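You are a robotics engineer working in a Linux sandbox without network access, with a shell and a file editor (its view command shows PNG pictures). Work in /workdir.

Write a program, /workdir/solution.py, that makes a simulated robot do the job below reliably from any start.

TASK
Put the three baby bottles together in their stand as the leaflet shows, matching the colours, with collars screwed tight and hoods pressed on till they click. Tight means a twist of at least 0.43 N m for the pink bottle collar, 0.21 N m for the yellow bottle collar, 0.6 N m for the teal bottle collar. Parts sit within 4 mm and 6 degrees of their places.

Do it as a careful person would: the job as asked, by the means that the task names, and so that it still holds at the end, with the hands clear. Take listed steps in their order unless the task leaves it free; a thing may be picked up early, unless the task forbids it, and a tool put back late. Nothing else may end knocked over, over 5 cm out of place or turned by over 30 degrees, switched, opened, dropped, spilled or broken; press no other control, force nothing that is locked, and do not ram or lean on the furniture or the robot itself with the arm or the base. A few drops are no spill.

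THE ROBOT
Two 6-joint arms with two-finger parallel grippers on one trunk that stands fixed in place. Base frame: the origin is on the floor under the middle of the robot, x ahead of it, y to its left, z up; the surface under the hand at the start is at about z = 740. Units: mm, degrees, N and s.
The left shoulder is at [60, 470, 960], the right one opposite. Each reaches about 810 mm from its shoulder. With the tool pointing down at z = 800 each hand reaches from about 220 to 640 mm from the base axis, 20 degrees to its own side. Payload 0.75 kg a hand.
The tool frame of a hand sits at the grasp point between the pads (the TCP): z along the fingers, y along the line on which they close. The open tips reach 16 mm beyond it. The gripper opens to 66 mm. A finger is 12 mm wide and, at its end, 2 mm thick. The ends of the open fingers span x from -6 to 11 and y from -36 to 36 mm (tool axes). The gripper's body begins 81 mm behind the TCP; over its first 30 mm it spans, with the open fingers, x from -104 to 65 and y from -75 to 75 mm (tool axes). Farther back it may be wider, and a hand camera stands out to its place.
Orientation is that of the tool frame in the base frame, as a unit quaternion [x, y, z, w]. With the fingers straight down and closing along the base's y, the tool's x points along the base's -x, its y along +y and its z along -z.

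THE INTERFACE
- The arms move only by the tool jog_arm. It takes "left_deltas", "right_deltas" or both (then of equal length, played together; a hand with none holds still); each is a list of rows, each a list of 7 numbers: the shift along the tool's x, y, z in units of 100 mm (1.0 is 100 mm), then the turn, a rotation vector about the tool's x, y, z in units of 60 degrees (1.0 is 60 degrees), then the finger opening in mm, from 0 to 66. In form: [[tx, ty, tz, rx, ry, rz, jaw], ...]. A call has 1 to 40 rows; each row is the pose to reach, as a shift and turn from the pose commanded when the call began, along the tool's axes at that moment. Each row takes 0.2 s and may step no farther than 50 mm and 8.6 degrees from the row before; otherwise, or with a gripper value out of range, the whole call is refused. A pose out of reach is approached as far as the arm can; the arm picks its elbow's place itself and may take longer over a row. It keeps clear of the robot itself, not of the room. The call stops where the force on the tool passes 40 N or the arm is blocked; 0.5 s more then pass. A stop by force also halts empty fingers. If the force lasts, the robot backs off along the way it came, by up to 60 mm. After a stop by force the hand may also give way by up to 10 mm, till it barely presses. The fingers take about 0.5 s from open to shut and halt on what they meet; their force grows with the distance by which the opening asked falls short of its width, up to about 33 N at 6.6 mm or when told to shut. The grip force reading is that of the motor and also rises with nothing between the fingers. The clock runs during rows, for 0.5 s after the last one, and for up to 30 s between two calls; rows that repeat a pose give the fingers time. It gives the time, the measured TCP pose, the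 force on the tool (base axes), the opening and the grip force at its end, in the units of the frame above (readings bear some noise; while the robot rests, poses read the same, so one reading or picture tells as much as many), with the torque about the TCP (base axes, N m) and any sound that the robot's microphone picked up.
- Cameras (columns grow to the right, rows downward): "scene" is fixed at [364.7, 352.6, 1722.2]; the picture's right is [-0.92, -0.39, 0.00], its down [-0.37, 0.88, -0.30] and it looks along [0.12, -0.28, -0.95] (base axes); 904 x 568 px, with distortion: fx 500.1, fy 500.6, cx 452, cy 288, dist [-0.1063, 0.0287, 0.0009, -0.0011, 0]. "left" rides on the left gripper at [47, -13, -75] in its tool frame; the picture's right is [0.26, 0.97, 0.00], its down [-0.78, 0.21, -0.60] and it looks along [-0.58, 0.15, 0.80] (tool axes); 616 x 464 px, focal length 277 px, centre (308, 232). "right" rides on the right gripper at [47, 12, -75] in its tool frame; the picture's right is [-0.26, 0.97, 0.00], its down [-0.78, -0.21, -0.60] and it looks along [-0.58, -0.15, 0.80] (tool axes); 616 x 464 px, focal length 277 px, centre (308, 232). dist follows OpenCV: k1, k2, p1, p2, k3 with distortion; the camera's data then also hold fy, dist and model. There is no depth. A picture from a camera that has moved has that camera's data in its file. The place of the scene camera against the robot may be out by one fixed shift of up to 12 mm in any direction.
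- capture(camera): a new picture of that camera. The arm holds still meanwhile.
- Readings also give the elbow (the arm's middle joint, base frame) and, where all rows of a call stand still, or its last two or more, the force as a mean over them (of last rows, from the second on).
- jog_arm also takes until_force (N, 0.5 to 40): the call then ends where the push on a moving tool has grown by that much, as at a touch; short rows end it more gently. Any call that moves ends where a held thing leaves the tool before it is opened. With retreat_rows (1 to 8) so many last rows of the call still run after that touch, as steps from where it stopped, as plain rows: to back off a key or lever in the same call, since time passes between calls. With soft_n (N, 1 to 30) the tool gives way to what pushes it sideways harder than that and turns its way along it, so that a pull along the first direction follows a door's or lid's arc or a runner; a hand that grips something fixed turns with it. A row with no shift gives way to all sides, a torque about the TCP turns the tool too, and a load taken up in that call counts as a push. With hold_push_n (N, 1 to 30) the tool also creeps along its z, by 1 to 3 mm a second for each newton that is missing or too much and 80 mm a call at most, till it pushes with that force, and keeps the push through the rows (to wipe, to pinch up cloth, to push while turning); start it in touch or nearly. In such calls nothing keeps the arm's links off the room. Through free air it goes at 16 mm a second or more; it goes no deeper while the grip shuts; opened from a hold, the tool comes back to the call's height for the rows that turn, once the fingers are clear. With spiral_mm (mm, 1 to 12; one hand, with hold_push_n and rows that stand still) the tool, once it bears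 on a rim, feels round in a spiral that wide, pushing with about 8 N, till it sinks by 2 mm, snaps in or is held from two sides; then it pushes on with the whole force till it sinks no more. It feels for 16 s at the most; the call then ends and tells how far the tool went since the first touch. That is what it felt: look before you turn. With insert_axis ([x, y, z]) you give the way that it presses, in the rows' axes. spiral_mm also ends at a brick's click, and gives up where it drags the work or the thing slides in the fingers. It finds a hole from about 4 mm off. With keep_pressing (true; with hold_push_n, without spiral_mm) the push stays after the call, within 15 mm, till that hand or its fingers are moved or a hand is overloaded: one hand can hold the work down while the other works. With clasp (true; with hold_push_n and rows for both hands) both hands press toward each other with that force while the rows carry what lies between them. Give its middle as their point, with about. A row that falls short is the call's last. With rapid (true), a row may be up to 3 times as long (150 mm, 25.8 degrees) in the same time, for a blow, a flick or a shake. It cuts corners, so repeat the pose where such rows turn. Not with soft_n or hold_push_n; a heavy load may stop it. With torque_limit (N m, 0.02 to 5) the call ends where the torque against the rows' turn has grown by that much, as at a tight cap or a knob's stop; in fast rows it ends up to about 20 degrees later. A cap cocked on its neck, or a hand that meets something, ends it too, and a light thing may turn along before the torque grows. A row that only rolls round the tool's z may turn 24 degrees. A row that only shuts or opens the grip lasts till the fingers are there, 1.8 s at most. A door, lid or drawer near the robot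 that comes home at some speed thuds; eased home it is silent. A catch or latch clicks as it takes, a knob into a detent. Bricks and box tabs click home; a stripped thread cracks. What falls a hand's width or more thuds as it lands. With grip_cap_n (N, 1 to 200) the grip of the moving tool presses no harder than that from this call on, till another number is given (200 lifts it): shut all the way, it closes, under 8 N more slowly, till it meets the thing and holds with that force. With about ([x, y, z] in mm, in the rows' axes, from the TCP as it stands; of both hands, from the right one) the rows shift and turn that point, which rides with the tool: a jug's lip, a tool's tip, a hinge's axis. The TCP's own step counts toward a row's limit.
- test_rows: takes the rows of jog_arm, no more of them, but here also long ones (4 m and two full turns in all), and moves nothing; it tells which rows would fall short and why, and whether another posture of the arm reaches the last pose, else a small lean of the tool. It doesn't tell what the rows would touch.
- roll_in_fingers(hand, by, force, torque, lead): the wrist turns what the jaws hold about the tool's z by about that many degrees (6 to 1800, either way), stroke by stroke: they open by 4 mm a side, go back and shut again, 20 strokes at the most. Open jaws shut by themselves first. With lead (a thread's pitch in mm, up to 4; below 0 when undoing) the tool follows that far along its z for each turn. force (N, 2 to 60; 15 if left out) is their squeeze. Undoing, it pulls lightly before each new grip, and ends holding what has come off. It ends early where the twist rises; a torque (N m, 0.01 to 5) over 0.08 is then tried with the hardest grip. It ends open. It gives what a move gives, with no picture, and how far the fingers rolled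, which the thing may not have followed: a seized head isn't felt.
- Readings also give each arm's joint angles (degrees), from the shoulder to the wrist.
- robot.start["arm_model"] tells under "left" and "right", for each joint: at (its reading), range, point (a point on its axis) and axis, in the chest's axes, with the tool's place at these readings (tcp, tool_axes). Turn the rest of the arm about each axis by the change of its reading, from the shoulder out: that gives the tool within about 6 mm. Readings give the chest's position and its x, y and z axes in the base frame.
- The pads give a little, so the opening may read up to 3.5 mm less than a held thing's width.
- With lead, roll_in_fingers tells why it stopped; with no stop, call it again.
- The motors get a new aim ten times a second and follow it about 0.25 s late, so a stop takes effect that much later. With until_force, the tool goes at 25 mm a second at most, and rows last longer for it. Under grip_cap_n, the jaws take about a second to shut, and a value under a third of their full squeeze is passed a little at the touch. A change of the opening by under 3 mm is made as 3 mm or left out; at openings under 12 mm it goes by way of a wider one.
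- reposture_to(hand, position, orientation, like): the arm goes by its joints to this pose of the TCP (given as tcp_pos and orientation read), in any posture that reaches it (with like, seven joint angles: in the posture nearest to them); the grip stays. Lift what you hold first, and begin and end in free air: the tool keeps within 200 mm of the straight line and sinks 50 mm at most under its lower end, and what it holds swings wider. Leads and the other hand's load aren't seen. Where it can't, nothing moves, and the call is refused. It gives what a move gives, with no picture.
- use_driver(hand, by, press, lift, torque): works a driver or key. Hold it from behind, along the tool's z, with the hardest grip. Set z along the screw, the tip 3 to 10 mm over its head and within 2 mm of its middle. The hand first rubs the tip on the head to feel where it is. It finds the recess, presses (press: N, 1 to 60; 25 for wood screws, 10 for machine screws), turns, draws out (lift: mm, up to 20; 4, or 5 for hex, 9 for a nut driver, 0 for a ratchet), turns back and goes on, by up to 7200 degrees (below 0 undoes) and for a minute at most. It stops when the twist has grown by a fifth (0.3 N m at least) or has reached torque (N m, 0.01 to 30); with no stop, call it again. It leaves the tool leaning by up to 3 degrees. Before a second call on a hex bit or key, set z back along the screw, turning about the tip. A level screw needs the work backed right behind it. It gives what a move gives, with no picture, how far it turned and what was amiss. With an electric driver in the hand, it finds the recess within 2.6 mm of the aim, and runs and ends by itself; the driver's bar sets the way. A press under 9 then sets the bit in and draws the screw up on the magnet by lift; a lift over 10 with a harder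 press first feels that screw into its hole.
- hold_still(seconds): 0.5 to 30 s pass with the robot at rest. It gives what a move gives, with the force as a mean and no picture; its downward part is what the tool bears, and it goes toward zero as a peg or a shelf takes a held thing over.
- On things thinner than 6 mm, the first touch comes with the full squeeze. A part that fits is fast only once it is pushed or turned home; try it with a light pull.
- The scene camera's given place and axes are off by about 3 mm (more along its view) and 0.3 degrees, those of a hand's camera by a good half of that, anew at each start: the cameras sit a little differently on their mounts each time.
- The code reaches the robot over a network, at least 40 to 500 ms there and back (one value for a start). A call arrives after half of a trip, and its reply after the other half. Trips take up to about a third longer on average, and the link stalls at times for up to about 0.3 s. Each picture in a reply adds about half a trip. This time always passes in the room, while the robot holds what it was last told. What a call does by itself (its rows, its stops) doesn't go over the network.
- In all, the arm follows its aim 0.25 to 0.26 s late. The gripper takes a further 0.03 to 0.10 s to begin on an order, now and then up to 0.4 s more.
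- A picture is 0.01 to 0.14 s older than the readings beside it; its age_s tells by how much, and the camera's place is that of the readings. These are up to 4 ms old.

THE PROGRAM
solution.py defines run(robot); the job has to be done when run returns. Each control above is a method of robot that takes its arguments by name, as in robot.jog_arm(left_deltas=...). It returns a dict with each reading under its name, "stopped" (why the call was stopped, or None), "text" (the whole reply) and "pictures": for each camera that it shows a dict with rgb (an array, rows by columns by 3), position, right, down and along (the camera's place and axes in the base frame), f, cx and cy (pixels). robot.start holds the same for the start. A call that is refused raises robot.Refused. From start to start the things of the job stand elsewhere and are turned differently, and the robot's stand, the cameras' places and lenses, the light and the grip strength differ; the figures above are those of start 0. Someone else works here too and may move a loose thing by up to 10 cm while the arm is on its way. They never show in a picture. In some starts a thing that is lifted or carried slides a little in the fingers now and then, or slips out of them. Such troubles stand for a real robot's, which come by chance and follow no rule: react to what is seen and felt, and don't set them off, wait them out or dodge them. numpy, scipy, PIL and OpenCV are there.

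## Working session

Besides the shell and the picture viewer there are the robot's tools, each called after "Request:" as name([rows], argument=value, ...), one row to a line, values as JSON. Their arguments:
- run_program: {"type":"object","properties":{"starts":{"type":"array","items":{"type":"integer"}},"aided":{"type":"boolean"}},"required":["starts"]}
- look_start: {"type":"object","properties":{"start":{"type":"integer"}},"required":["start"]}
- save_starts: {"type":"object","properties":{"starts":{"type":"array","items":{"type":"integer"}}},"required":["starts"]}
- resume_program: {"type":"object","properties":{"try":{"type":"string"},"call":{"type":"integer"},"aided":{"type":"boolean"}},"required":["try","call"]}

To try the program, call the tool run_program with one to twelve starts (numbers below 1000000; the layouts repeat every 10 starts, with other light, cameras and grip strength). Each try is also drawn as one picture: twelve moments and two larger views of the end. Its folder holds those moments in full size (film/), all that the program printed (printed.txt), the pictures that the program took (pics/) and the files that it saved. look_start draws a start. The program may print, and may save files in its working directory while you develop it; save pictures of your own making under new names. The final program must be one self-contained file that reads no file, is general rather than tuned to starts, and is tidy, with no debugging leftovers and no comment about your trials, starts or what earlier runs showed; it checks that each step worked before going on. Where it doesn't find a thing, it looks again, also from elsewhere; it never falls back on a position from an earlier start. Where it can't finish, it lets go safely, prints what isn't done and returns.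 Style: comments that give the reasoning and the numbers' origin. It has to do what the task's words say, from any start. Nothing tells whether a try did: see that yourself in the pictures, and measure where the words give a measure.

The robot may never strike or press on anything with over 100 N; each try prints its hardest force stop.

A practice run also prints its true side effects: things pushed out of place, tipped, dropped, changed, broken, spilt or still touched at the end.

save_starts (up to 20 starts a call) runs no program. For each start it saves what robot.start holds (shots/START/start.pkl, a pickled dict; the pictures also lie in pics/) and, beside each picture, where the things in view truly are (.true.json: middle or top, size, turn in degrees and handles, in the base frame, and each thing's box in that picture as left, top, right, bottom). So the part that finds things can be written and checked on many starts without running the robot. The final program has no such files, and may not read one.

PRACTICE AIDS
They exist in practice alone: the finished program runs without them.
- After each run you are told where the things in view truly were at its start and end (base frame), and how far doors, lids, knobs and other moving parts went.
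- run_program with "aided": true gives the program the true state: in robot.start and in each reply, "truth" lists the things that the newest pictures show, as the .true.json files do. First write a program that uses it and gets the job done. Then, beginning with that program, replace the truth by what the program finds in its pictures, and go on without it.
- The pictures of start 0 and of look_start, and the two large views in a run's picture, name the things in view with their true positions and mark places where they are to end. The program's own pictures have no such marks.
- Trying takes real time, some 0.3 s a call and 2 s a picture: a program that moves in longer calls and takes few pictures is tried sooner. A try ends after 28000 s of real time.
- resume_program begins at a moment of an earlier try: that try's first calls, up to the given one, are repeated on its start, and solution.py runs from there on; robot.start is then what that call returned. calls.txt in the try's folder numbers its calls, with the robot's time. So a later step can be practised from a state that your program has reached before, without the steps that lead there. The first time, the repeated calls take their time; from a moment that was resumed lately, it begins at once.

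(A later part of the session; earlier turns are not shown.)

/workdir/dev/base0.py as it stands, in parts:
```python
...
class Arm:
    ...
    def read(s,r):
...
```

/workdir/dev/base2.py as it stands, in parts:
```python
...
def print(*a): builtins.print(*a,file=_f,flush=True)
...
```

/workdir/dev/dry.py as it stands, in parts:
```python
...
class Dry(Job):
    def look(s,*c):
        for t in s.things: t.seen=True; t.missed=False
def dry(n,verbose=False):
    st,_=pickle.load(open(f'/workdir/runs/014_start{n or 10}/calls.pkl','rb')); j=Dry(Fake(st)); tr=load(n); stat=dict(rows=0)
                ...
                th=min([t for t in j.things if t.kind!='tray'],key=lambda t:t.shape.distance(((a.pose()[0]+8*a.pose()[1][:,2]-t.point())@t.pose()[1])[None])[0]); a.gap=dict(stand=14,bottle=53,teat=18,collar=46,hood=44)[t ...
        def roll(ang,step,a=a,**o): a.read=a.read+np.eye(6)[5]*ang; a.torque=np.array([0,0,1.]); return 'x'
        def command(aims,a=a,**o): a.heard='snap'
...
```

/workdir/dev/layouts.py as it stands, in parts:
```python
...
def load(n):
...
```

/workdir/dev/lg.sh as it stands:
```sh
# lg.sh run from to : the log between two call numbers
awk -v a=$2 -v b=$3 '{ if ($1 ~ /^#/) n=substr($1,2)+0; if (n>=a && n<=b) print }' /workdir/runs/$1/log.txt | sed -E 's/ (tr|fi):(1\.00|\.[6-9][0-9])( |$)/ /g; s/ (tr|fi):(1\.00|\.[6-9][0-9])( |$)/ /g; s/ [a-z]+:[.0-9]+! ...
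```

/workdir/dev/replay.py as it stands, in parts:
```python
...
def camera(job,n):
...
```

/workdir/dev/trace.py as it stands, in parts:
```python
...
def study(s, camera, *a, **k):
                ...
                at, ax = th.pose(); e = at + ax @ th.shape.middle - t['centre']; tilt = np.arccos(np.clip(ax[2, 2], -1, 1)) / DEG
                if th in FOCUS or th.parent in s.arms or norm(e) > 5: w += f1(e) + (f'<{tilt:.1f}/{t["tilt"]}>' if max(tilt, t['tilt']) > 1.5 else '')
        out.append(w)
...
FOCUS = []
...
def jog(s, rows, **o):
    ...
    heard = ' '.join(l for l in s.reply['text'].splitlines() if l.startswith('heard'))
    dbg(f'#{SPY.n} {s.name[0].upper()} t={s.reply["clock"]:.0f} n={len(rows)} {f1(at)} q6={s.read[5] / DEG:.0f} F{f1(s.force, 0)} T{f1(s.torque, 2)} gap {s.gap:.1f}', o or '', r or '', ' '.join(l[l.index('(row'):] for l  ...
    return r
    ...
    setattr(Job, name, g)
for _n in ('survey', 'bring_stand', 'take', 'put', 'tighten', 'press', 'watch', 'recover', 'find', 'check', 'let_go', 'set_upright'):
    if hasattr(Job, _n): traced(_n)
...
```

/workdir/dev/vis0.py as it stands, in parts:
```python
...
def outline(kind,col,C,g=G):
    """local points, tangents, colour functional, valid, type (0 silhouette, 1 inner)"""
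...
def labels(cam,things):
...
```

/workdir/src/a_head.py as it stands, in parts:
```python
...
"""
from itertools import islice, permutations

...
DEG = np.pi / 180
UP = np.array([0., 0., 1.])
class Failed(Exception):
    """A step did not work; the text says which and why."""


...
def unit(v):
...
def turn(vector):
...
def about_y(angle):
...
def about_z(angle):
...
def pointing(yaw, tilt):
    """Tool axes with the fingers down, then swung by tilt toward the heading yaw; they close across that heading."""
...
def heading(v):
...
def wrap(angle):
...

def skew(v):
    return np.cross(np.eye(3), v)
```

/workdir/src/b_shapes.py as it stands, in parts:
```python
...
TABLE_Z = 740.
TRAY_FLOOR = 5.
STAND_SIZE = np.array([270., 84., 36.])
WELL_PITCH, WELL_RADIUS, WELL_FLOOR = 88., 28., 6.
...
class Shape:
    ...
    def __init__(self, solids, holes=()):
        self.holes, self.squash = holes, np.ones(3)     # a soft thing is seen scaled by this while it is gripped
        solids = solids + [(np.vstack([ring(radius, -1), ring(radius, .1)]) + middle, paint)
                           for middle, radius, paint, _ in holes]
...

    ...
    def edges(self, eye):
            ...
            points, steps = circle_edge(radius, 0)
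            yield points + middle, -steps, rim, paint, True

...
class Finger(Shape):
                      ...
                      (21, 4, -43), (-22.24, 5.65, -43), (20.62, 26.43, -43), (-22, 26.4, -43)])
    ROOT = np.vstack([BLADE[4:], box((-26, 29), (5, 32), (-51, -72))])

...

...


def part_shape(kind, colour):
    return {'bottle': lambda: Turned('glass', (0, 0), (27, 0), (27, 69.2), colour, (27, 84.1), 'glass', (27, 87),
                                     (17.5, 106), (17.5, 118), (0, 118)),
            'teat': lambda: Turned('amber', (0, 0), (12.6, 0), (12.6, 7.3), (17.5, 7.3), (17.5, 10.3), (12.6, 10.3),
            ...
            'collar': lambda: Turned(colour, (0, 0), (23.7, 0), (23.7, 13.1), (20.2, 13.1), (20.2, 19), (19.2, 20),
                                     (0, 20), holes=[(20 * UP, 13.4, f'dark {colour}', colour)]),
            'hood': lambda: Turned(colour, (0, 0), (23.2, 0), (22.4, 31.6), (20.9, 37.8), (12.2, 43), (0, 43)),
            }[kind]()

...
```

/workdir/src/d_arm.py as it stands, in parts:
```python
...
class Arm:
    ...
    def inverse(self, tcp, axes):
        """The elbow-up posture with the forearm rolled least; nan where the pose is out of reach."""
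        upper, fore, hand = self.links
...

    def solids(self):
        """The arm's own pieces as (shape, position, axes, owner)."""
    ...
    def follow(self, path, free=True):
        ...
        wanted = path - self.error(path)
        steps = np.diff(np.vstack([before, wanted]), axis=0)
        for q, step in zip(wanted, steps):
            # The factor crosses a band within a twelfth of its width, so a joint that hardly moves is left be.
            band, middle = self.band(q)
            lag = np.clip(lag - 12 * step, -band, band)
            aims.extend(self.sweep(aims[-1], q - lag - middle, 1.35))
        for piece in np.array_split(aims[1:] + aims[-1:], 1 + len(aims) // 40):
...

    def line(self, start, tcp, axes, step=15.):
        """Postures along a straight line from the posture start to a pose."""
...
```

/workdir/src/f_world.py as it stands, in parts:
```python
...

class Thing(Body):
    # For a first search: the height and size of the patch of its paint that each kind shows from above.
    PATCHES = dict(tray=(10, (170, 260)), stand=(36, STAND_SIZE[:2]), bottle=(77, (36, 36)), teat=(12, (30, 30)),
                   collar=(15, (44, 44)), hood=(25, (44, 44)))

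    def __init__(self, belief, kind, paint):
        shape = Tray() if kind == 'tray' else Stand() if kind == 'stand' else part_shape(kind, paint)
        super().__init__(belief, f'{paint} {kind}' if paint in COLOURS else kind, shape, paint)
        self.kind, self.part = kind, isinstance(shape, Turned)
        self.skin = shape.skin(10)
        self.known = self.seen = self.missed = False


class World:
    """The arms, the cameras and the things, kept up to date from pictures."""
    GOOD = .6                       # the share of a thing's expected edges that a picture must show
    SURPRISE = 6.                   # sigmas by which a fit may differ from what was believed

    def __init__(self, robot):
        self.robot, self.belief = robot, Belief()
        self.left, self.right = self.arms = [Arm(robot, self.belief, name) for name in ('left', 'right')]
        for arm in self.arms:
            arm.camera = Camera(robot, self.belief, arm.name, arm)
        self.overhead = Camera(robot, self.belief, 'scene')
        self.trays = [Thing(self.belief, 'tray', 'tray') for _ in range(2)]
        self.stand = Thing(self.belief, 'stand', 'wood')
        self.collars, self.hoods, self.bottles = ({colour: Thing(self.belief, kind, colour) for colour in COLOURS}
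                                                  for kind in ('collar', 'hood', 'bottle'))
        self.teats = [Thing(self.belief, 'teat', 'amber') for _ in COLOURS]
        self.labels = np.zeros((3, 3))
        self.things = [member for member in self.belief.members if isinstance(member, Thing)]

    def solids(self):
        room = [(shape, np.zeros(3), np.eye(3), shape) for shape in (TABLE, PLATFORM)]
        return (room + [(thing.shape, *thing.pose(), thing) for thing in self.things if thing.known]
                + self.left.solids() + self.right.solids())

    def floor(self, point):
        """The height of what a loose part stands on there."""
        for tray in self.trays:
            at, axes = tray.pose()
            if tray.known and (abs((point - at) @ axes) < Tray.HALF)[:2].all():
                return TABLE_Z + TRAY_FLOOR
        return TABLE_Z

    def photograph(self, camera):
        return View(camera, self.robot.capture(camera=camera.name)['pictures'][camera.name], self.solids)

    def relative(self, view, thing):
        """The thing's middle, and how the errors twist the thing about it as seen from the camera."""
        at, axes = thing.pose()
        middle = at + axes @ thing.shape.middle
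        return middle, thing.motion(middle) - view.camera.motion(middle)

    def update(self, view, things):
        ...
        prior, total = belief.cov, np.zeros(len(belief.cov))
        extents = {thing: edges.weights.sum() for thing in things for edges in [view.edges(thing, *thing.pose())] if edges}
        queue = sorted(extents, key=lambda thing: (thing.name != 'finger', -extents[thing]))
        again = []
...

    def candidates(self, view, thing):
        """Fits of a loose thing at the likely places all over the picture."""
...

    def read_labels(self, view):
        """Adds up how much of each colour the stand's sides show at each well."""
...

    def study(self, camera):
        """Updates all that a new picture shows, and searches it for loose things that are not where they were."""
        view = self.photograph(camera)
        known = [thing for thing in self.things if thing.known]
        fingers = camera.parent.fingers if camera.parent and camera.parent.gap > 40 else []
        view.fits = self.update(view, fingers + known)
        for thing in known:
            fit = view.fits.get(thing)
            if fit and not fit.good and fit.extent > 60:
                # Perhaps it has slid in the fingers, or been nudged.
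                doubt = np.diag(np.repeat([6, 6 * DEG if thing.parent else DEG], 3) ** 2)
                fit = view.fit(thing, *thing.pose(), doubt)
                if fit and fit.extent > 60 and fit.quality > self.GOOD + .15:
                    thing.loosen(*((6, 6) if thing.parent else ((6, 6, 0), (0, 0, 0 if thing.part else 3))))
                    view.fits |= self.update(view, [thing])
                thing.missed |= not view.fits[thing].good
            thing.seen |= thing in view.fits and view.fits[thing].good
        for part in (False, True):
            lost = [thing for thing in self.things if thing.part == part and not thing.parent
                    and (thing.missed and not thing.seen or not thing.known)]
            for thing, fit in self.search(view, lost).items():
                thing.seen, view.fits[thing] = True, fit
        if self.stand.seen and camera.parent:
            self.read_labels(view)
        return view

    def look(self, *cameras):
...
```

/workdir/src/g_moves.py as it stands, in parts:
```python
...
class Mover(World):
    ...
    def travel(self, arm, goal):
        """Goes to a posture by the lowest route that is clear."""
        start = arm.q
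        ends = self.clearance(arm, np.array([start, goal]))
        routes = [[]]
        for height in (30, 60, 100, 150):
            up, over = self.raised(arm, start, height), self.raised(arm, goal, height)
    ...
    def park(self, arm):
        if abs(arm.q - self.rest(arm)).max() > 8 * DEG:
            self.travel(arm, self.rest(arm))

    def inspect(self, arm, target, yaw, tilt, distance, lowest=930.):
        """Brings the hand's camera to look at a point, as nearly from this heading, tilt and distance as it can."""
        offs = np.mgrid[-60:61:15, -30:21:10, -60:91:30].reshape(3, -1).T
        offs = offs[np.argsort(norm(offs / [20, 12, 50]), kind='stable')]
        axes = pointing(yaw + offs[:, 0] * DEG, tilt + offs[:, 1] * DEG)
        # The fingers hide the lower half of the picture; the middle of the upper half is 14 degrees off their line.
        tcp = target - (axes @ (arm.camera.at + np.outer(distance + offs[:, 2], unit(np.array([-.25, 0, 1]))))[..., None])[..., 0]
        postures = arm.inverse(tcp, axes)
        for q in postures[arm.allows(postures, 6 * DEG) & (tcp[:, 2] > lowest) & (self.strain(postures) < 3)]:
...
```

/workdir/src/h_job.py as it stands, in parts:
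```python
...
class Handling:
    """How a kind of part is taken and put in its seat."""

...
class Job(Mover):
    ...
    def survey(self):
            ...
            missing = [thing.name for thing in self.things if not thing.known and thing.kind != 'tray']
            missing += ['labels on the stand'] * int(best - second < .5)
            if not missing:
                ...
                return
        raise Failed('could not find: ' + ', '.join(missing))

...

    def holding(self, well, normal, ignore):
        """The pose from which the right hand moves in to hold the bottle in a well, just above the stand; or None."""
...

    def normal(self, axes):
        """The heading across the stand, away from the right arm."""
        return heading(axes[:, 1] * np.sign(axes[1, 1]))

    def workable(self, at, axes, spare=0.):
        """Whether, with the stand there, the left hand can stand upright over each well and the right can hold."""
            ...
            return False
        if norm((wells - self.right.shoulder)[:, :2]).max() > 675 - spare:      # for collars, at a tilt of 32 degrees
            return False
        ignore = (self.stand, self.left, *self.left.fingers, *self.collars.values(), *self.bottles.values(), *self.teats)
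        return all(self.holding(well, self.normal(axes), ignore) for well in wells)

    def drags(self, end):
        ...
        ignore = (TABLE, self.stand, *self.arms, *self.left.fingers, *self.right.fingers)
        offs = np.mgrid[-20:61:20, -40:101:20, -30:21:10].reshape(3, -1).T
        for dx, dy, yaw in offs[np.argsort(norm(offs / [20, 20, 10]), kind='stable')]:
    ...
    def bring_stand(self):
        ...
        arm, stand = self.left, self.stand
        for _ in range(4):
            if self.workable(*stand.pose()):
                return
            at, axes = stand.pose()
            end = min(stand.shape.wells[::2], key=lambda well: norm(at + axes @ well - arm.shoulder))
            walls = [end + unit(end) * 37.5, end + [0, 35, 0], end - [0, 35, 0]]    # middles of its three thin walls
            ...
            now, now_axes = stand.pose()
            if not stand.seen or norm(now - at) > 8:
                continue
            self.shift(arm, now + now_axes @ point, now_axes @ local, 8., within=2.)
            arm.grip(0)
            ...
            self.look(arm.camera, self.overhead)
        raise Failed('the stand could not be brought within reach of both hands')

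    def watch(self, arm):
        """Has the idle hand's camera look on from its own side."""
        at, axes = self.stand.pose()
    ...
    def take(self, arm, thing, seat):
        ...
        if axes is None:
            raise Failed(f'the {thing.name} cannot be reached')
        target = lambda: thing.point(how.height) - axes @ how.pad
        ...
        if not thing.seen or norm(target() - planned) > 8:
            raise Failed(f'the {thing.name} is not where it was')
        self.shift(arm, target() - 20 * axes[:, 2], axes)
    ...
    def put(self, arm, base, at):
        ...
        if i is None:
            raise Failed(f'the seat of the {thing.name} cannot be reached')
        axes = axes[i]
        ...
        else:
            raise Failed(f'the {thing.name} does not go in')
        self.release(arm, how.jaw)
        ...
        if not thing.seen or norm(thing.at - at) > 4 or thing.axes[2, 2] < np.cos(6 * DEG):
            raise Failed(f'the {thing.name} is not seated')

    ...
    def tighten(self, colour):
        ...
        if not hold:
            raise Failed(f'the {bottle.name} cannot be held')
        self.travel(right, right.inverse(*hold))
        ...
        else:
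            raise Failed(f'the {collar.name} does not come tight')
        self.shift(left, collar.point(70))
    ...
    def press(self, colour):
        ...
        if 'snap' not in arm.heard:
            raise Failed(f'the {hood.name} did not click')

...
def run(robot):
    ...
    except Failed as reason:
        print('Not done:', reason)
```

View /workdir/tmp/m.jpg

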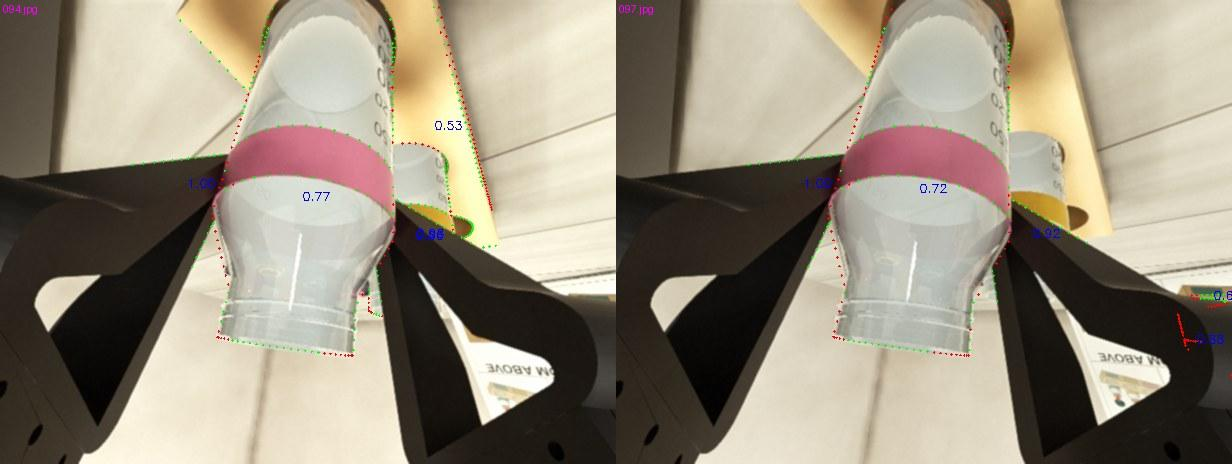

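```bash
cd /workdir; export OMP_NUM_THREADS=1; cat > dev/events.py <<'E'
# things that moved while no hand was near them
import pickle,sys,numpy as np,glob
for f in [g for a in sys.argv[1:] for g in sorted(glob.glob(f'/workdir/runs/{a}*/calls.pkl'))]:
    st,calls=pickle.load(open(f,'rb')); last={}; hands=[st['left_tcp_pos'],st['right_tcp_pos']]
    for n,(nm,k,r) in enumerate(calls):
        before=hands; hands=[r[s+'_tcp_pos'] for s in('left','right')] if 'left_tcp_pos' in r else hands; now={}
        for t in r.get('truth',[]): now.setdefault(t['name'],[]).append(np.array(t['centre']))
        for name,P in now.items():
            if name in last and len(P)==len(last[name])==(3 if 'teat' in name else 2 if 'tray' in name else 1):
                for p,q in zip(last[name],P):
                    d=[min(np.linalg.norm(np.array(H)-x,axis=1)) for H,x in((before,p),(hands,q),(hands,p))]
                    if np.linalg.norm(p-q)>12 and max(d[:2])>(150 if 'stand' in name else 45): print(f.split('/')[-2],n+1,name,p,'->',q,'hand before/after',np.round(d),r.get('stopped'))
            if len(P)>=len(last.get(name,[])): last[name]=P
E
python3 dev/events.py 017 018 021; sh dev/lg.sh 021_start1 133 136 150; sh dev/lg.sh 021_start5 169 172 150
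```

```text
017_start0 2 drying tray [ 511. -236.  747.] -> [548. 342. 747.] hand before/after [342. 402. 434.] None
017_start0 2 drying tray [548. 342. 747.] -> [ 511. -236.  747.] hand before/after [402. 434. 402.] None
017_start0 11 drying tray [548. 342. 747.] -> [ 511. -236.  747.] hand before/after [400. 274. 400.] None
017_start0 11 drying tray [ 511. -236.  747.] -> [548. 342. 747.] hand before/after [434. 400. 274.] None
017_start0 17 drying tray [ 511. -236.  747.] -> [548. 342. 747.] hand before/after [348. 400. 434.] None
017_start0 17 drying tray [548. 342. 747.] -> [ 511. -236.  747.] hand before/after [400. 434. 400.] None
017_start0 25 drying tray [548. 342. 747.] -> [ 511. -236.  747.] hand before/after [301. 400. 394.] None
017_start0 25 drying tray [ 511. -236.  747.] -> [548. 342. 747.] hand before/after [386. 394. 400.] None
017_start0 28 drying tray [ 511. -236.  747.] -> [548. 342. 747.] hand before/after [406. 362. 434.] None
017_start0 28 drying tray [548. 342. 747.] -> [ 511. -236.  747.] hand before/after [401. 434. 362.] None
017_start0 64 drying tray [548. 343. 747.] -> [ 511. -236.  747.] hand before/after [116. 382. 390.] None
017_start0 64 drying tray [ 511. -236.  747.] -> [548. 343. 747.] hand before/after [382. 390. 382.] None
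017_start0 73 drying tray [ 511. -236.  747.] -> [548. 343. 747.] hand before/after [382. 378. 382.] None
017_start0 73 drying tray [548. 343. 747.] -> [ 511. -236.  747.] hand before/after [384. 382. 378.] None
017_start0 75 drying tray [548. 343. 747.] -> [ 511. -236.  747.] hand before/after [378. 382. 398.] None
017_start0 75 drying tray [ 511. -236.  747.] -> [548. 343. 747.] hand before/after [382. 398. 382.] None
017_start0 78 drying tray [ 511. -236.  747.] -> [548. 343. 747.] hand before/after [382. 167. 382.] None
017_start0 78 drying tray [548. 343. 747.] -> [ 511. -236.  747.] hand before/after [398. 382. 167.] None
017_start0 127 drying tray [548. 342. 747.] -> [ 511. -236.  747.] hand before/after [112. 384. 406.] None
017_start0 127 drying tray [ 511. -236.  747.] -> [548. 342. 747.] hand before/after [384. 406. 384.] None
017_start0 139 drying tray [ 511. -236.  747.] -> [548. 342. 747.] hand before/after [384. 150. 384.] None
017_start0 139 drying tray [548. 342. 747.] -> [ 511. -236.  747.] hand before/after [416. 384. 150.] None
017_start0 159 drying tray [548. 342. 747.] -> [ 511. -236.  747.] hand before/after [379.  93. 379.] None
017_start0 159 drying tray [ 511. -236.  747.] -> [548. 342. 747.] hand before/after [384. 379.  93.] None
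017_start0 169 drying tray [ 511. -236.  747.] -> [548. 342. 747.] hand before/after [467. 379. 453.] None
017_start0 169 drying tray [548. 342. 747.] -> [ 511. -236.  747.] hand before/after [379. 453. 379.] None
017_start1 18 drying tray [ 427. -137.  747.] -> [667. 374. 747.] hand before/after [468. 304. 324.] None
017_start1 18 drying tray [667. 374. 747.] -> [ 427. -137.  747.] hand before/after [479. 324. 304.] None
017_start1 24 drying tray [667. 374. 747.] -> [ 427. -137.  747.] hand before/after [297. 271. 402.] None
017_start1 24 drying tray [ 427. -137.  747.] -> [667. 374. 747.] hand before/after [314. 402. 271.] None
017_start1 32 drying tray [ 427. -137.  747.] -> [667. 374. 747.] hand before/after [320. 193. 320.] None
017_start1 32 drying tray [667. 374. 747.] -> [ 427. -137.  747.] hand before/after [461. 320. 193.] None
017_start1 39 drying tray [667. 374. 747.] -> [ 427. -137.  747.] hand before/after [140. 246. 401.] None
017_start1 39 drying tray [ 427. -137.  747.] -> [667. 374. 747.] hand before/after [320. 401. 246.] None
017_start1 54 drying tray [ 427. -137.  747.] -> [667. 374. 747.] hand before/after [279. 158. 321.] None
017_start1 54 drying tray [667. 374. 747.] -> [ 427. -137.  747.] hand before/after [405. 321. 158.] None
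018_start0 2 drying tray [ 511. -236.  747.] -> [548. 342. 747.] hand before/after [342. 400. 432.] None
018_start0 2 drying tray [548. 342. 747.] -> [ 511. -236.  747.] hand before/after [400. 432. 400.] None
018_start0 11 drying tray [548. 342. 747.] -> [ 511. -236.  747.] hand before/after [401. 277. 401.] None
018_start0 11 drying tray [ 511. -236.  747.] -> [548. 342. 747.] hand before/after [432. 401. 277.] None
018_start0 17 drying tray [ 511. -236.  747.] -> [548. 342. 747.] hand before/after [352. 401. 434.] None
018_start0 17 drying tray [548. 342. 747.] -> [ 511. -236.  747.] hand before/after [401. 434. 401.] None
018_start0 23 drying tray [548. 342. 747.] -> [ 511. -236.  747.] hand before/after [301. 400. 394.] None
018_start0 23 drying tray [ 511. -236.  747.] -> [548. 342. 747.] hand before/after [386. 394. 400.] None
018_start0 26 drying tray [ 511. -236.  747.] -> [548. 342. 747.] hand before/after [406. 363. 434.] None
018_start0 26 drying tray [548. 342. 747.] -> [ 511. -236.  747.] hand before/after [402. 434. 363.] None
018_start0 80 drying tray [548. 342. 747.] -> [ 511. -236.  747.] hand before/after [119. 382. 392.] None
018_start0 80 drying tray [ 511. -236.  747.] -> [548. 342. 747.] hand before/after [382. 392. 382.] None
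018_start0 89 drying tray [ 511. -236.  747.] -> [548. 342. 747.] hand before/after [382. 380. 382.] None
018_start0 89 drying tray [548. 342. 747.] -> [ 511. -236.  747.] hand before/after [381. 382. 380.] None
018_start0 95 drying tray [548. 342. 747.] -> [ 511. -236.  747.] hand before/after [378. 382. 394.] None
018_start0 95 drying tray [ 511. -236.  747.] -> [548. 342. 747.] hand before/after [382. 394. 382.] None
018_start0 98 drying tray [ 511. -236.  747.] -> [548. 342. 747.] hand before/after [382. 170. 382.] None
018_start0 98 drying tray [548. 342. 747.] -> [ 511. -236.  747.] hand before/after [394. 382. 170.] None
018_start0 152 drying tray [548. 342. 747.] -> [ 511. -236.  747.] hand before/after [115. 383. 404.] None
018_start0 152 drying tray [ 511. -236.  747.] -> [548. 342. 747.] hand before/after [383. 404. 383.] None
018_start0 169 drying tray [ 511. -236.  747.] -> [548. 342. 747.] hand before/after [383. 152. 383.] None
018_start0 169 drying tray [548. 342. 747.] -> [ 511. -236.  747.] hand before/after [417. 383. 152.] None
018_start0 191 drying tray [548. 342. 747.] -> [ 511. -236.  747.] hand before/after [376.  96. 376.] None
018_start0 191 drying tray [ 511. -236.  747.] -> [548. 342. 747.] hand before/after [383. 376.  96.] None
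021_start0 2 drying tray [ 511. -236.  747.] -> [548. 342. 747.] hand before/after [342. 400. 433.] None
021_start0 2 drying tray [548. 342. 747.] -> [ 511. -236.  747.] hand before/after [400. 433. 400.] None
021_start0 11 drying tray [548. 342. 747.] -> [ 511. -236.  747.] hand before/after [400. 277. 400.] None
021_start0 11 drying tray [ 511. -236.  747.] -> [548. 342. 747.] hand before/after [433. 400. 277.] None
021_start0 17 drying tray [ 511. -236.  747.] -> [548. 342. 747.] hand before/after [349. 400. 435.] None
021_start0 17 drying tray [548. 342. 747.] -> [ 511. -236.  747.] hand before/after [400. 435. 400.] None
021_start1 18 drying tray [ 427. -137.  747.] -> [667. 374. 747.] hand before/after [468. 306. 323.] None
021_start1 18 drying tray [667. 374. 747.] -> [ 427. -137.  747.] hand before/after [476. 323. 306.] None
021_start1 22 drying tray [667. 374. 747.] -> [ 427. -137.  747.] hand before/after [296. 267. 406.] None
021_start1 22 drying tray [ 427. -137.  747.] -> [667. 374. 747.] hand before/after [314. 406. 267.] None
021_start1 30 drying tray [ 427. -137.  747.] -> [667. 374. 747.] hand before/after [322. 193. 322.] None
021_start1 30 drying tray [667. 374. 747.] -> [ 427. -137.  747.] hand before/after [462. 322. 193.] None
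021_start1 37 drying tray [667. 374. 747.] -> [ 427. -137.  747.] hand before/after [143. 248. 396.] None
021_start1 37 drying tray [ 427. -137.  747.] -> [667. 374. 747.] hand before/after [322. 396. 248.] None
021_start1 61 drying tray [ 427. -137.  747.] -> [667. 374. 747.] hand before/after [279. 166. 322.] None
021_start1 61 drying tray [667. 374. 747.] -> [ 427. -137.  747.] hand before/after [412. 322. 166.] None
021_start1 93 drying tray [667. 374. 747.] -> [ 427. -137.  747.] hand before/after [149. 272. 449.] None
021_start1 93 drying tray [ 427. -137.  747.] -> [667. 374. 747.] hand before/after [322. 449. 272.] None
021_start1 112 drying tray [ 427. -137.  747.] -> [667. 374. 747.] hand before/after [316. 150. 321.] None
021_start1 112 drying tray [667. 374. 747.] -> [ 427. -137.  747.] hand before/after [416. 321. 150.] None
021_start1 120 drying tray [667. 374. 747.] -> [ 427. -137.  747.] hand before/after [116. 269. 414.] None
021_start1 120 drying tray [ 427. -137.  747.] -> [667. 374. 747.] hand before/after [321. 414. 269.] None
021_start1 135 bottle teat [657. 331. 766.] -> [698. 365. 767.] hand before/after [379. 104.  75.] None
021_start1 135 drying tray [ 427. -137.  747.] -> [667. 374. 747.] hand before/after [300. 107. 321.] None
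021_start1 135 drying tray [667. 374. 747.] -> [ 427. -137.  747.] hand before/after [422. 321. 107.] None
021_start2 18 drying tray [ 566. -199.  747.] -> [620. 359. 747.] hand before/after [478. 291. 406.] None
021_start2 18 drying tray [620. 359. 747.] -> [ 566. -199.  747.] hand before/after [449. 406. 291.] None
021_start2 31 drying tray [620. 359. 747.] -> [ 566. -199.  747.] hand before/after [420. 412. 420.] None
021_start2 31 drying tray [ 566. -199.  747.] -> [620. 359. 747.] hand before/after [478. 420. 412.] None
021_start2 32 drying tray [ 566. -199.  747.] -> [620. 359. 747.] hand before/after [412. 193. 412.] None
021_start2 32 drying tray [620. 359. 747.] -> [ 566. -199.  747.] hand before/after [420. 412. 193.] None
021_start2 40 drying tray [620. 359. 747.] -> [ 566. -199.  747.] hand before/after [141. 323. 365.] None
021_start2 40 drying tray [ 566. -199.  747.] -> [620. 359. 747.] hand before/after [412. 365. 323.] None
021_start2 60 drying tray [ 566. -199.  747.] -> [620. 359. 747.] hand before/after [358. 157. 412.] None
021_start2 60 drying tray [620. 359. 747.] -> [ 566. -199.  747.] hand before/after [372. 412. 157.] None
021_start2 92 drying tray [620. 359. 747.] -> [ 566. -199.  747.] hand before/after [447. 412. 446.] None
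021_start2 92 drying tray [ 566. -199.  747.] -> [620. 359. 747.] hand before/after [412. 446. 412.] None
021_start2 102 drying tray [ 566. -199.  747.] -> [620. 359. 747.] hand before/after [412. 155. 413.] None
021_start2 102 drying tray [620. 359. 747.] -> [ 566. -199.  747.] hand before/after [456. 413. 155.] None
021_start2 109 drying tray [620. 359. 747.] -> [ 566. -199.  747.] hand before/after [145. 380. 400.] None
021_start2 109 drying tray [ 566. -199.  747.] -> [620. 359. 747.] hand before/after [413. 400. 380.] None
021_start2 144 drying tray [ 566. -199.  747.] -> [620. 359. 747.] hand before/after [404. 104. 409.] None
021_start2 144 drying tray [620. 359. 747.] -> [ 566. -199.  747.] hand before/after [440. 409. 104.] None
021_start2 151 drying tray [620. 359. 747.] -> [ 566. -199.  747.] hand before/after [ 76. 390. 413.] None
021_start2 151 drying tray [ 566. -199.  747.] -> [620. 359. 747.] hand before/after [409. 413. 390.] None
021_start2 166 drying tray [ 566. -199.  747.] -> [620. 359. 747.] hand before/after [409. 150. 409.] None
021_start2 166 drying tray [620. 359. 747.] -> [ 566. -199.  747.] hand before/after [428. 409. 150.] None
021_start2 173 drying tray [620. 359. 747.] -> [ 566. -199.  747.] hand before/after [110. 335. 378.] None
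021_start2 173 drying tray [ 566. -199.  747.] -> [620. 359. 747.] hand before/after [409. 378. 335.] None
021_start2 188 drying tray [ 566. -199.  747.] -> [620. 359. 747.] hand before/after [377. 109. 409.] None
021_start2 188 drying tray [620. 359. 747.] -> [ 566. -199.  747.] hand before/after [393. 409. 109.] None
021_start2 210 drying tray [620. 359. 747.] -> [ 566. -199.  747.] hand before/after [465. 409. 421.] None
021_start2 210 drying tray [ 566. -199.  747.] -> [620. 359. 747.] hand before/after [409. 421. 409.] None
021_start2 225 drying tray [ 566. -199.  747.] -> [620. 359. 747.] hand before/after [463. 421. 458.] None
021_start2 225 drying tray [620. 359. 747.] -> [ 566. -199.  747.] hand before/after [421. 458. 421.] None
021_start2 247 drying tray [620. 359. 747.] -> [ 566. -199.  747.] hand before/after [421. 145. 421.] None
021_start2 247 drying tray [ 566. -199.  747.] -> [620. 359. 747.] hand before/after [468. 421. 145.] None
021_start3 11 drying tray [459. 381. 747.] -> [ 548. -221.  747.] hand before/after [338. 284. 338.] None
021_start3 11 drying tray [ 548. -221.  747.] -> [459. 381. 747.] hand before/after [461. 338. 284.] None
021_start3 18 drying tray [ 548. -221.  747.] -> [459. 381. 747.] hand before/after [450. 232. 397.] None
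021_start3 18 drying tray [459. 381. 747.] -> [ 548. -221.  747.] hand before/after [338. 397. 232.] None
021_start4 8 drying tray [ 561. -183.  747.] -> [533. 374. 747.] hand before/after [492. 319. 434.] None
021_start4 8 drying tray [533. 374. 747.] -> [ 561. -183.  747.] hand before/after [278. 434. 319.] None
021_start4 11 drying tray [533. 374. 747.] -> [ 561. -183.  747.] hand before/after [375. 276. 376.] None
021_start4 11 drying tray [ 561. -183.  747.] -> [533. 374. 747.] hand before/after [492. 376. 276.] None
021_start4 18 drying tray [ 561. -183.  747.] -> [533. 374. 747.] hand before/after [491. 196. 388.] None
021_start4 18 drying tray [533. 374. 747.] -> [ 561. -183.  747.] hand before/after [376. 388. 196.] None
021_start4 23 drying tray [533. 374. 747.] -> [ 561. -183.  747.] hand before/after [281. 397. 408.] None
021_start4 23 drying tray [ 561. -183.  747.] -> [533. 374. 747.] hand before/after [350. 408. 397.] None
021_start4 29 drying tray [ 561. -183.  747.] -> [533. 374. 747.] hand before/after [477. 371. 403.] None
021_start4 29 drying tray [533. 374. 747.] -> [ 561. -183.  747.] hand before/after [371. 403. 371.] None
021_start4 85 drying tray [533. 374. 747.] -> [ 561. -183.  747.] hand before/after [386. 403. 404.] None
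021_start4 85 drying tray [ 561. -183.  747.] -> [533. 374. 747.] hand before/after [403. 404. 403.] None
021_start4 88 drying tray [ 561. -183.  747.] -> [533. 374. 747.] hand before/after [403. 198. 403.] None
021_start4 88 drying tray [533. 374. 747.] -> [ 561. -183.  747.] hand before/after [404. 403. 198.] None
021_start4 96 drying tray [533. 374. 747.] -> [ 561. -183.  747.] hand before/after [149. 317. 340.] None
021_start4 96 drying tray [ 561. -183.  747.] -> [533. 374. 747.] hand before/after [403. 340. 317.] None
021_start4 111 drying tray [ 561. -183.  747.] -> [533. 374. 747.] hand before/after [296. 343. 348.] None
021_start4 111 drying tray [533. 374. 747.] -> [ 561. -183.  747.] hand before/after [325. 348. 343.] None
021_start4 122 drying tray [533. 374. 747.] -> [ 561. -183.  747.] hand before/after [118. 329. 357.] None
021_start4 122 drying tray [ 561. -183.  747.] -> [533. 374. 747.] hand before/after [400. 357. 329.] None
021_start4 133 drying tray [ 561. -183.  747.] -> [533. 374. 747.] hand before/after [319. 365. 372.] None
021_start4 133 drying tray [533. 374. 747.] -> [ 561. -183.  747.] hand before/after [344. 372. 365.] None
021_start4 165 drying tray [533. 374. 747.] -> [ 561. -183.  747.] hand before/after [112. 400. 413.] None
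021_start4 165 drying tray [ 561. -183.  747.] -> [533. 374. 747.] hand before/after [400. 413. 400.] None
021_start4 180 drying tray [ 561. -183.  747.] -> [533. 374. 747.] hand before/after [400. 372. 400.] None
021_start4 180 drying tray [533. 374. 747.] -> [ 561. -183.  747.] hand before/after [425. 400. 372.] None
021_start4 181 drying tray [533. 374. 747.] -> [ 561. -183.  747.] hand before/after [372. 102. 372.] None
021_start4 181 drying tray [ 561. -183.  747.] -> [533. 374. 747.] hand before/after [400. 372. 102.] None
021_start4 191 drying tray [ 561. -183.  747.] -> [533. 374. 747.] hand before/after [457. 372. 441.] None
021_start4 191 drying tray [533. 374. 747.] -> [ 561. -183.  747.] hand before/after [372. 441. 372.] None
021_start5 23 drying tray [643. 370. 747.] -> [ 455. -150.  747.] hand before/after [191. 297. 345.] None
021_start5 23 drying tray [ 455. -150.  747.] -> [643. 370. 747.] hand before/after [375. 345. 297.] None
021_start5 31 drying tray [ 455. -150.  747.] -> [643. 370. 747.] hand before/after [332. 194. 332.] None
021_start5 31 drying tray [643. 370. 747.] -> [ 455. -150.  747.] hand before/after [442. 332. 194.] None
021_start5 38 drying tray [643. 370. 747.] -> [ 455. -150.  747.] hand before/after [144. 262. 382.] None
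021_start5 38 drying tray [ 455. -150.  747.] -> [643. 370. 747.] hand before/after [332. 382. 262.] None
021_start5 63 drying tray [ 455. -150.  747.] -> [643. 370. 747.] hand before/after [295. 161. 332.] None
021_start5 63 drying tray [643. 370. 747.] -> [ 455. -150.  747.] hand before/after [386. 332. 161.] None
021_start5 98 drying tray [643. 370. 747.] -> [ 455. -150.  747.] hand before/after [151. 294. 426.] None
021_start5 98 drying tray [ 455. -150.  747.] -> [643. 370. 747.] hand before/after [333. 426. 294.] None
021_start5 124 drying tray [ 455. -150.  747.] -> [643. 370. 747.] hand before/after [333. 102. 333.] None
021_start5 124 drying tray [643. 370. 747.] -> [ 455. -150.  747.] hand before/after [400. 333. 102.] None
021_start5 131 drying tray [643. 370. 747.] -> [ 455. -150.  747.] hand before/after [ 79. 313. 437.] None
021_start5 131 drying tray [ 455. -150.  747.] -> [643. 370. 747.] hand before/after [333. 437. 313.] None
021_start5 146 drying tray [ 455. -150.  747.] -> [643. 370. 747.] hand before/after [333. 149. 333.] None
021_start5 146 drying tray [643. 370. 747.] -> [ 455. -150.  747.] hand before/after [452. 333. 149.] None
021_start5 153 drying tray [643. 370. 747.] -> [ 455. -150.  747.] hand before/after [114. 281. 393.] None
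021_start5 153 drying tray [ 455. -150.  747.] -> [643. 370. 747.] hand before/after [333. 393. 281.] None
021_start5 171 bottle teat [723. 317. 766.] -> [713. 366. 767.] hand before/after [413.  82.  73.] None
021_start5 171 drying tray [ 455. -150.  747.] -> [643. 370. 747.] hand before/after [318. 106. 333.] None
021_start5 171 drying tray [643. 370. 747.] -> [ 455. -150.  747.] hand before/after [405. 333. 106.] None
021_start5 172 bottle teat [713. 366. 767.] -> [705. 395. 766.] hand before/after [ 82. 101.  82.] None
#133 look left 0.3s yc:.98 te:.98(-0.6,-3.1,-1.1) tc:.98 ph:.99 tb:.88(-1.5,-2.1,-0.9) st:.86(-1.3,-3.0,-0.2) yh:.98 pc:.87
#134 look right 0.3s st:.91(-1.3,-3.0,-0.2) pb:.82 yb:.80 tb:.93(-1.5,-2.1,-0.9) te:.98(-0.9,-2.8,-0.8) te:.99 te:.95 
== take left teat teat #134
#135 L t=217 n=15 (630.2,329.9,837.9) q6=2 F(-8,2,2) T(0.10,0.16,-0.01) gap 48.1 
#136 look left 0.3s te:.99(-11.1,-11.1,-0.5) te:.85
!! FAILED take the teat is not where it was
#169 look left 0.3s yc:.99 te:.97(-3.0,-3.1,-1.4) ph:.99 tb:.85(-4.1,-1.8,-1.1) tc:.99 st:1.00(-3.8,-1.6,-0.2) pc:.96
#170 look right 0.3s st:.89(-3.8,-1.6,-0.2) pb:.81 yb:.82 te:.95 tb:.95(-4.1,-1.8,-1.1) te:.96(-3.2,-3.0,-1.1) te:.92 
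== take left teat teat #170
#171 L t=322 n=16 (683.3,319.9,830.3) q6=4 F(-10,3,2) T(0.06,0.16,-0.03) gap 47.7 
#172 look left 0.3s te:.95(-4.3,-1.7,0.5) 
!! FAILED take the teat is not where it was
```

```bash
cd /workdir; sed -i "s/for t in r.get('truth',\[\]): now/for t in [t for t in r.get('truth',[]) if 'tray' not in t['name']]: now/" dev/events.py; cp -r src tmp/src_021; python3 - <<'E'
p='src/a_head.py'; s=open(p).read()
s=s.replace('''    """A step did not work; the text says which and why."""
''','''    """A step did not work. The text says why; `suspect` is a thing that may not be where it is believed to be."""

    def __init__(self, text, suspect=None):
        super().__init__(text)
        self.suspect = suspect
''')
s=s.replace('''def skew(v):''','''def mesh(*values):
    """All combinations of the values, as one flat array for each."""
    return [grid.ravel() for grid in np.meshgrid(*values, indexing='ij')]


def skew(v):''')
open(p,'w').write(s)

p='src/b_shapes.py'; s=open(p).read()
s=s.replace('''        solids = solids + [(np.vstack([ring(radius, -1), ring(radius, .1)]) + middle, paint)''','''        solids = solids + [(np.vstack([ring(radius, -.1), ring(radius, .1)]) + middle, paint)''')
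s=s.replace('''            yield points + middle, -steps, rim, paint, True''','''            yield points + middle, -steps if middle[2] else steps, rim, paint, True''')
s=s.replace('''                                     (0, 20), holes=[(20 * UP, 13.4, f'dark {colour}', colour)]),''','''                                     (0, 20), holes=[hole(20, 13.4), hole(0, 19.5)]),''')
s=s.replace('''(20.9, 37.8), (12.2, 43), (0, 43)),''','''(20.9, 37.8), (12.2, 43), (0, 43),
                                   holes=[hole(0, 21)]),''')
s=s.replace('''def part_shape(kind, colour):
''','''def part_shape(kind, colour):
    hole = lambda height, radius: (height * UP, radius, f'dark {colour}', colour)
''')
open(p,'w').write(s)

p='src/d_arm.py'; s=open(p).read()
s=s.replace('''        steps = np.diff(np.vstack([before, wanted]), axis=0)
        for q, step in zip(wanted, steps):
            # The factor crosses a band within a twelfth of its width, so a joint that hardly moves is left be.
            band, middle = self.band(q)
            lag = np.clip(lag - 12 * step, -band, band)
''','''        # A joint with under 0.4 mm to do is aimed at the middle of its band, where its friction holds it still.
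        busy = abs(wanted - before).max(0) > .04 * DEG
        for q, step in zip(wanted, np.diff(np.vstack([before, wanted]), axis=0)):
            band, middle = self.band(q)
            lag = busy * np.clip(lag - 12 * step, -band, band)      # the aim crosses a band 12 times as fast
''')
s=s.replace('''    def line(self, start, tcp''','''    def sink(self, depth, force):
        """Creeps straight down till the hand pushes with that force. Unlike a move, this adds no scatter."""
        rates, before = np.linalg.solve(self.jacobian(self.q), np.r_[-UP, 0, 0, 0]), self.read
        way = unit(self.jacobian(self.aim)[:3] @ rates) @ self.chain(self.aim)[1]
        rows = [[0, 0, 0, 0, 0, 0, self.jaw]] * min(int(4 + 2 * depth / force), 40)     # 2.5 mm a second and newton
        stopped = self.jog(rows, hold_push_n=force, insert_axis=way.tolist())
        band = self.band(self.read)[0]
        trailing = abs(rates * (self.chain(self.read)[0] - self.chain(before)[0])[2]) > band
        self.lag, self.moves = np.where(trailing, -np.sign(rates) * band, self.lag), 0
        return stopped

    def line(self, start, tcp''')
open(p,'w').write(s)

p='src/f_world.py'; s=open(p).read()
a=s.index("class Thing(Body):"); b=s.index("    def solids(self):")
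s=s[:a]+'''class Thing(Body):
    # For a search: the height and size of the patch of its paint that each kind shows from above.
    PATCHES = dict(tray=(10, (170, 260)), stand=(36, STAND_SIZE[:2]), bottle=(77, (36, 36)), teat=(12, (30, 30)),
                   collar=(15, (44, 44)), hood=(25, (44, 44)))
    # The tilts in degrees at which a part that has fallen over comes to rest; they follow from its outline.
    FALLEN = dict(bottle=(90,), teat=(113,), collar=(90, 180), hood=(91.5, 180))

    def __init__(self, belief, kind, paint, colour=None):
        shape = Tray() if kind == 'tray' else Stand() if kind == 'stand' else part_shape(kind, paint)
        super().__init__(belief, f'{paint} {kind}' if paint in COLOURS else kind, shape, paint)
        self.kind, self.colour, self.part = kind, colour, isinstance(shape, Turned)
        self.skin = shape.skin(10)
        self.base = self.seat = None    # what it goes on, and where its own base then is in that one's frame
        self.known, self.seen, self.missed, self.sightings = False, False, False, 0

    @property
    def seated(self):
        return self.known and self.parent is self.base

    def middle(self):
        at, axes = self.pose()
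        return at + axes @ self.shape.middle

    def goal(self):
        at, axes = self.base.pose()
        return at + axes @ self.seat

    def fits(self, at, axes):
        """Whether this pose is in its place, by the task's 4 mm and 6 degrees."""
        return norm(at - self.goal()) < 4 and axes[2, 2] > np.cos(6 * DEG)


class World:
    """The arms, the cameras and the things, kept up to date from pictures."""
    GOOD = .6                       # the share of a thing's expected edges that a picture must show
    SURPRISE = 6.                   # sigmas by which a fit may differ from what was believed

    def __init__(self, robot):
        self.robot, self.belief = robot, Belief()
        self.left, self.right = self.arms = [Arm(robot, self.belief, name) for name in ('left', 'right')]
        for arm in self.arms:
            arm.camera = Camera(robot, self.belief, arm.name, arm)
        self.overhead = Camera(robot, self.belief, 'scene')
        self.trays = [Thing(self.belief, 'tray', 'tray') for _ in range(2)]
        self.stand = Thing(self.belief, 'stand', 'wood')
        self.bottles, self.teats, self.collars, self.hoods = (
            {colour: Thing(self.belief, kind, 'amber' if kind == 'teat' else colour, colour) for colour in COLOURS}
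            for kind in ('bottle', 'teat', 'collar', 'hood'))
        self.labels = np.zeros((3, 3))
        self.things = [member for member in self.belief.members if isinstance(member, Thing)]

'''+s[b:]
a=s.index("    def floor(self"); b=s.index("    def photograph(")
s=s[:a]+'''    def floor(self, point):
        """The height of what a loose part rests on there."""
        for thing, height in ((self.stand, STAND_SIZE[2]), *((tray, TRAY_FLOOR) for tray in self.trays)):
            at, axes = thing.pose()
            if thing.known and (abs((point - at) @ axes) < thing.shape.half)[:2].all():
                return TABLE_Z + height
        return TABLE_Z

    def resting(self, thing, spot, yaw, tilt=0.):
        """The pose of a loose thing whose middle is over a spot."""
        axes = about_z(yaw) @ about_y(tilt)
        floor = self.floor(spot) if thing.part else TABLE_Z
        return np.r_[(spot - axes @ thing.shape.middle)[:2], floor - (thing.shape.corners @ axes[2]).min()], axes

'''+s[b:]
s=s.replace('''        at, axes = thing.pose()
        middle = at + axes @ thing.shape.middle
        return middle, thing.motion''','''        middle = thing.middle()
        return middle, thing.motion''')
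s=s.replace('''        extents = {thing: edges.weights.sum() for thing in things for edges in [view.edges(thing, *thing.pose())] if edges}
''','''        extents = {thing: edges.weights.sum() for thing in things if (edges := view.edges(thing, *thing.pose()))}
''')
a=s.index("    def candidates(self"); b=s.index("    def read_labels(")
s=s[:a]+'''    def spots(self, view, thing, fallen=False):
        """The likeliest places and yaws of a loose thing by its paint, leaving out what other things account for."""
        height, size = thing.PATCHES[thing.kind]
        spots = [(spot, yaw) for spot, yaw in view.spots(thing.paint, TABLE_Z + (25 if fallen else height), size)[:40]
                 if not thing.part or view.trace(view.project(spot[None]))[2][0] in (None, TABLE, thing, *self.trays)]
        return spots[:8 if thing.kind == 'teat' else 4]

    def standing(self, view, thing):
        """Rough poses at which the picture may show the thing upright."""
        for spot, yaw in self.spots(view, thing):
            if thing.kind == 'bottle':
                spot = spot + 20 * unit((spot - view.eye) * [1, 1, 0])      # the band shows on the near side
            yield self.resting(thing, spot, yaw)

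    def matches(self, view, thing, poses, shift, swing):
        """The good fits near these poses; the doubts are as for Body.loosen."""
        doubt = np.diag(np.r_[shift * np.ones(3), swing * np.full(3, DEG)] ** 2)
        for pose in poses:
            fit = view.fit(thing, *pose, doubt)
            if fit and fit.extent > 30 and fit.quality > self.GOOD:
                fit.quality *= view.fill(fit) if thing.part else 1
                if fit.quality > self.GOOD:
                    yield fit

    def taken(self, thing, at):
        return any(norm((at - other.point())[:2]) < (30 if thing.part else 100) for other in self.things
                   if other.known and other is not thing and other.part == thing.part)

    def discover(self, view):
        """Searches for the things that are not yet borne out. Where two would fit one place, the better fit has it."""
        for part in (False, True):
            wanted = [thing for thing in self.things if thing.part == part
                      and (not thing.known or thing.missed and thing.sightings < 2)]
            fits = [fit for thing in wanted
                    for fit in self.matches(view, thing, self.standing(view, thing), (7, 7, 1), (.3, .3, 3))]
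            found = []
            for fit in sorted(fits, key=lambda fit: -fit.quality):
                thing, (at, axes) = fit.thing, fit.pose
                if thing not in found and not self.taken(thing, at):
                    at, axes = self.resting(thing, at, heading(axes[:, 0]))
                    found.append(thing.put(None, at, axes, (10, 10, .2), (.05, .05, 0 if part else 3)))
                    thing.known, thing.sightings = True, 1
            view.refresh()
            view.fits |= self.update(view, found)

'''+s[b:]
a=s.index("    def study(self")
s=s[:a]+'''    def study(self, camera):
        """Updates all that a new picture shows, and notes what it should show but does not."""
        view = self.photograph(camera)
        known = [thing for thing in self.things if thing.known]
        fingers = camera.parent.fingers if camera.parent and camera.parent.gap > 40 else []
        view.fits = self.update(view, fingers + known)
        for thing in known:
            fit = view.fits.get(thing)
            if fit and not fit.good and fit.extent > 60:
                # Perhaps it has slid in the fingers, or been nudged.
                doubt = np.diag(np.repeat([6, 6 * DEG if thing.parent else DEG], 3) ** 2)
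                fit = view.fit(thing, *thing.pose(), doubt)
                if fit and fit.extent > 60 and fit.quality > self.GOOD + .15:
                    thing.loosen(*((6, 6) if thing.parent else ((6, 6, 0), (0, 0, 0 if thing.part else 3))))
                    view.fits |= self.update(view, [thing])
                thing.missed |= not view.fits[thing].good
            if thing in view.fits and view.fits[thing].good:
                thing.seen, thing.sightings = True, thing.sightings + 1
        return view

    def look(self, *cameras):
        """Gives the last camera's view."""
        for thing in self.things:
            thing.seen = thing.missed = False
        return [self.study(camera) for camera in cameras][-1]
'''
open(p,'w').write(s)

p='src/g_moves.py'; s=open(p).read()
s=s.replace('''        start = arm.q
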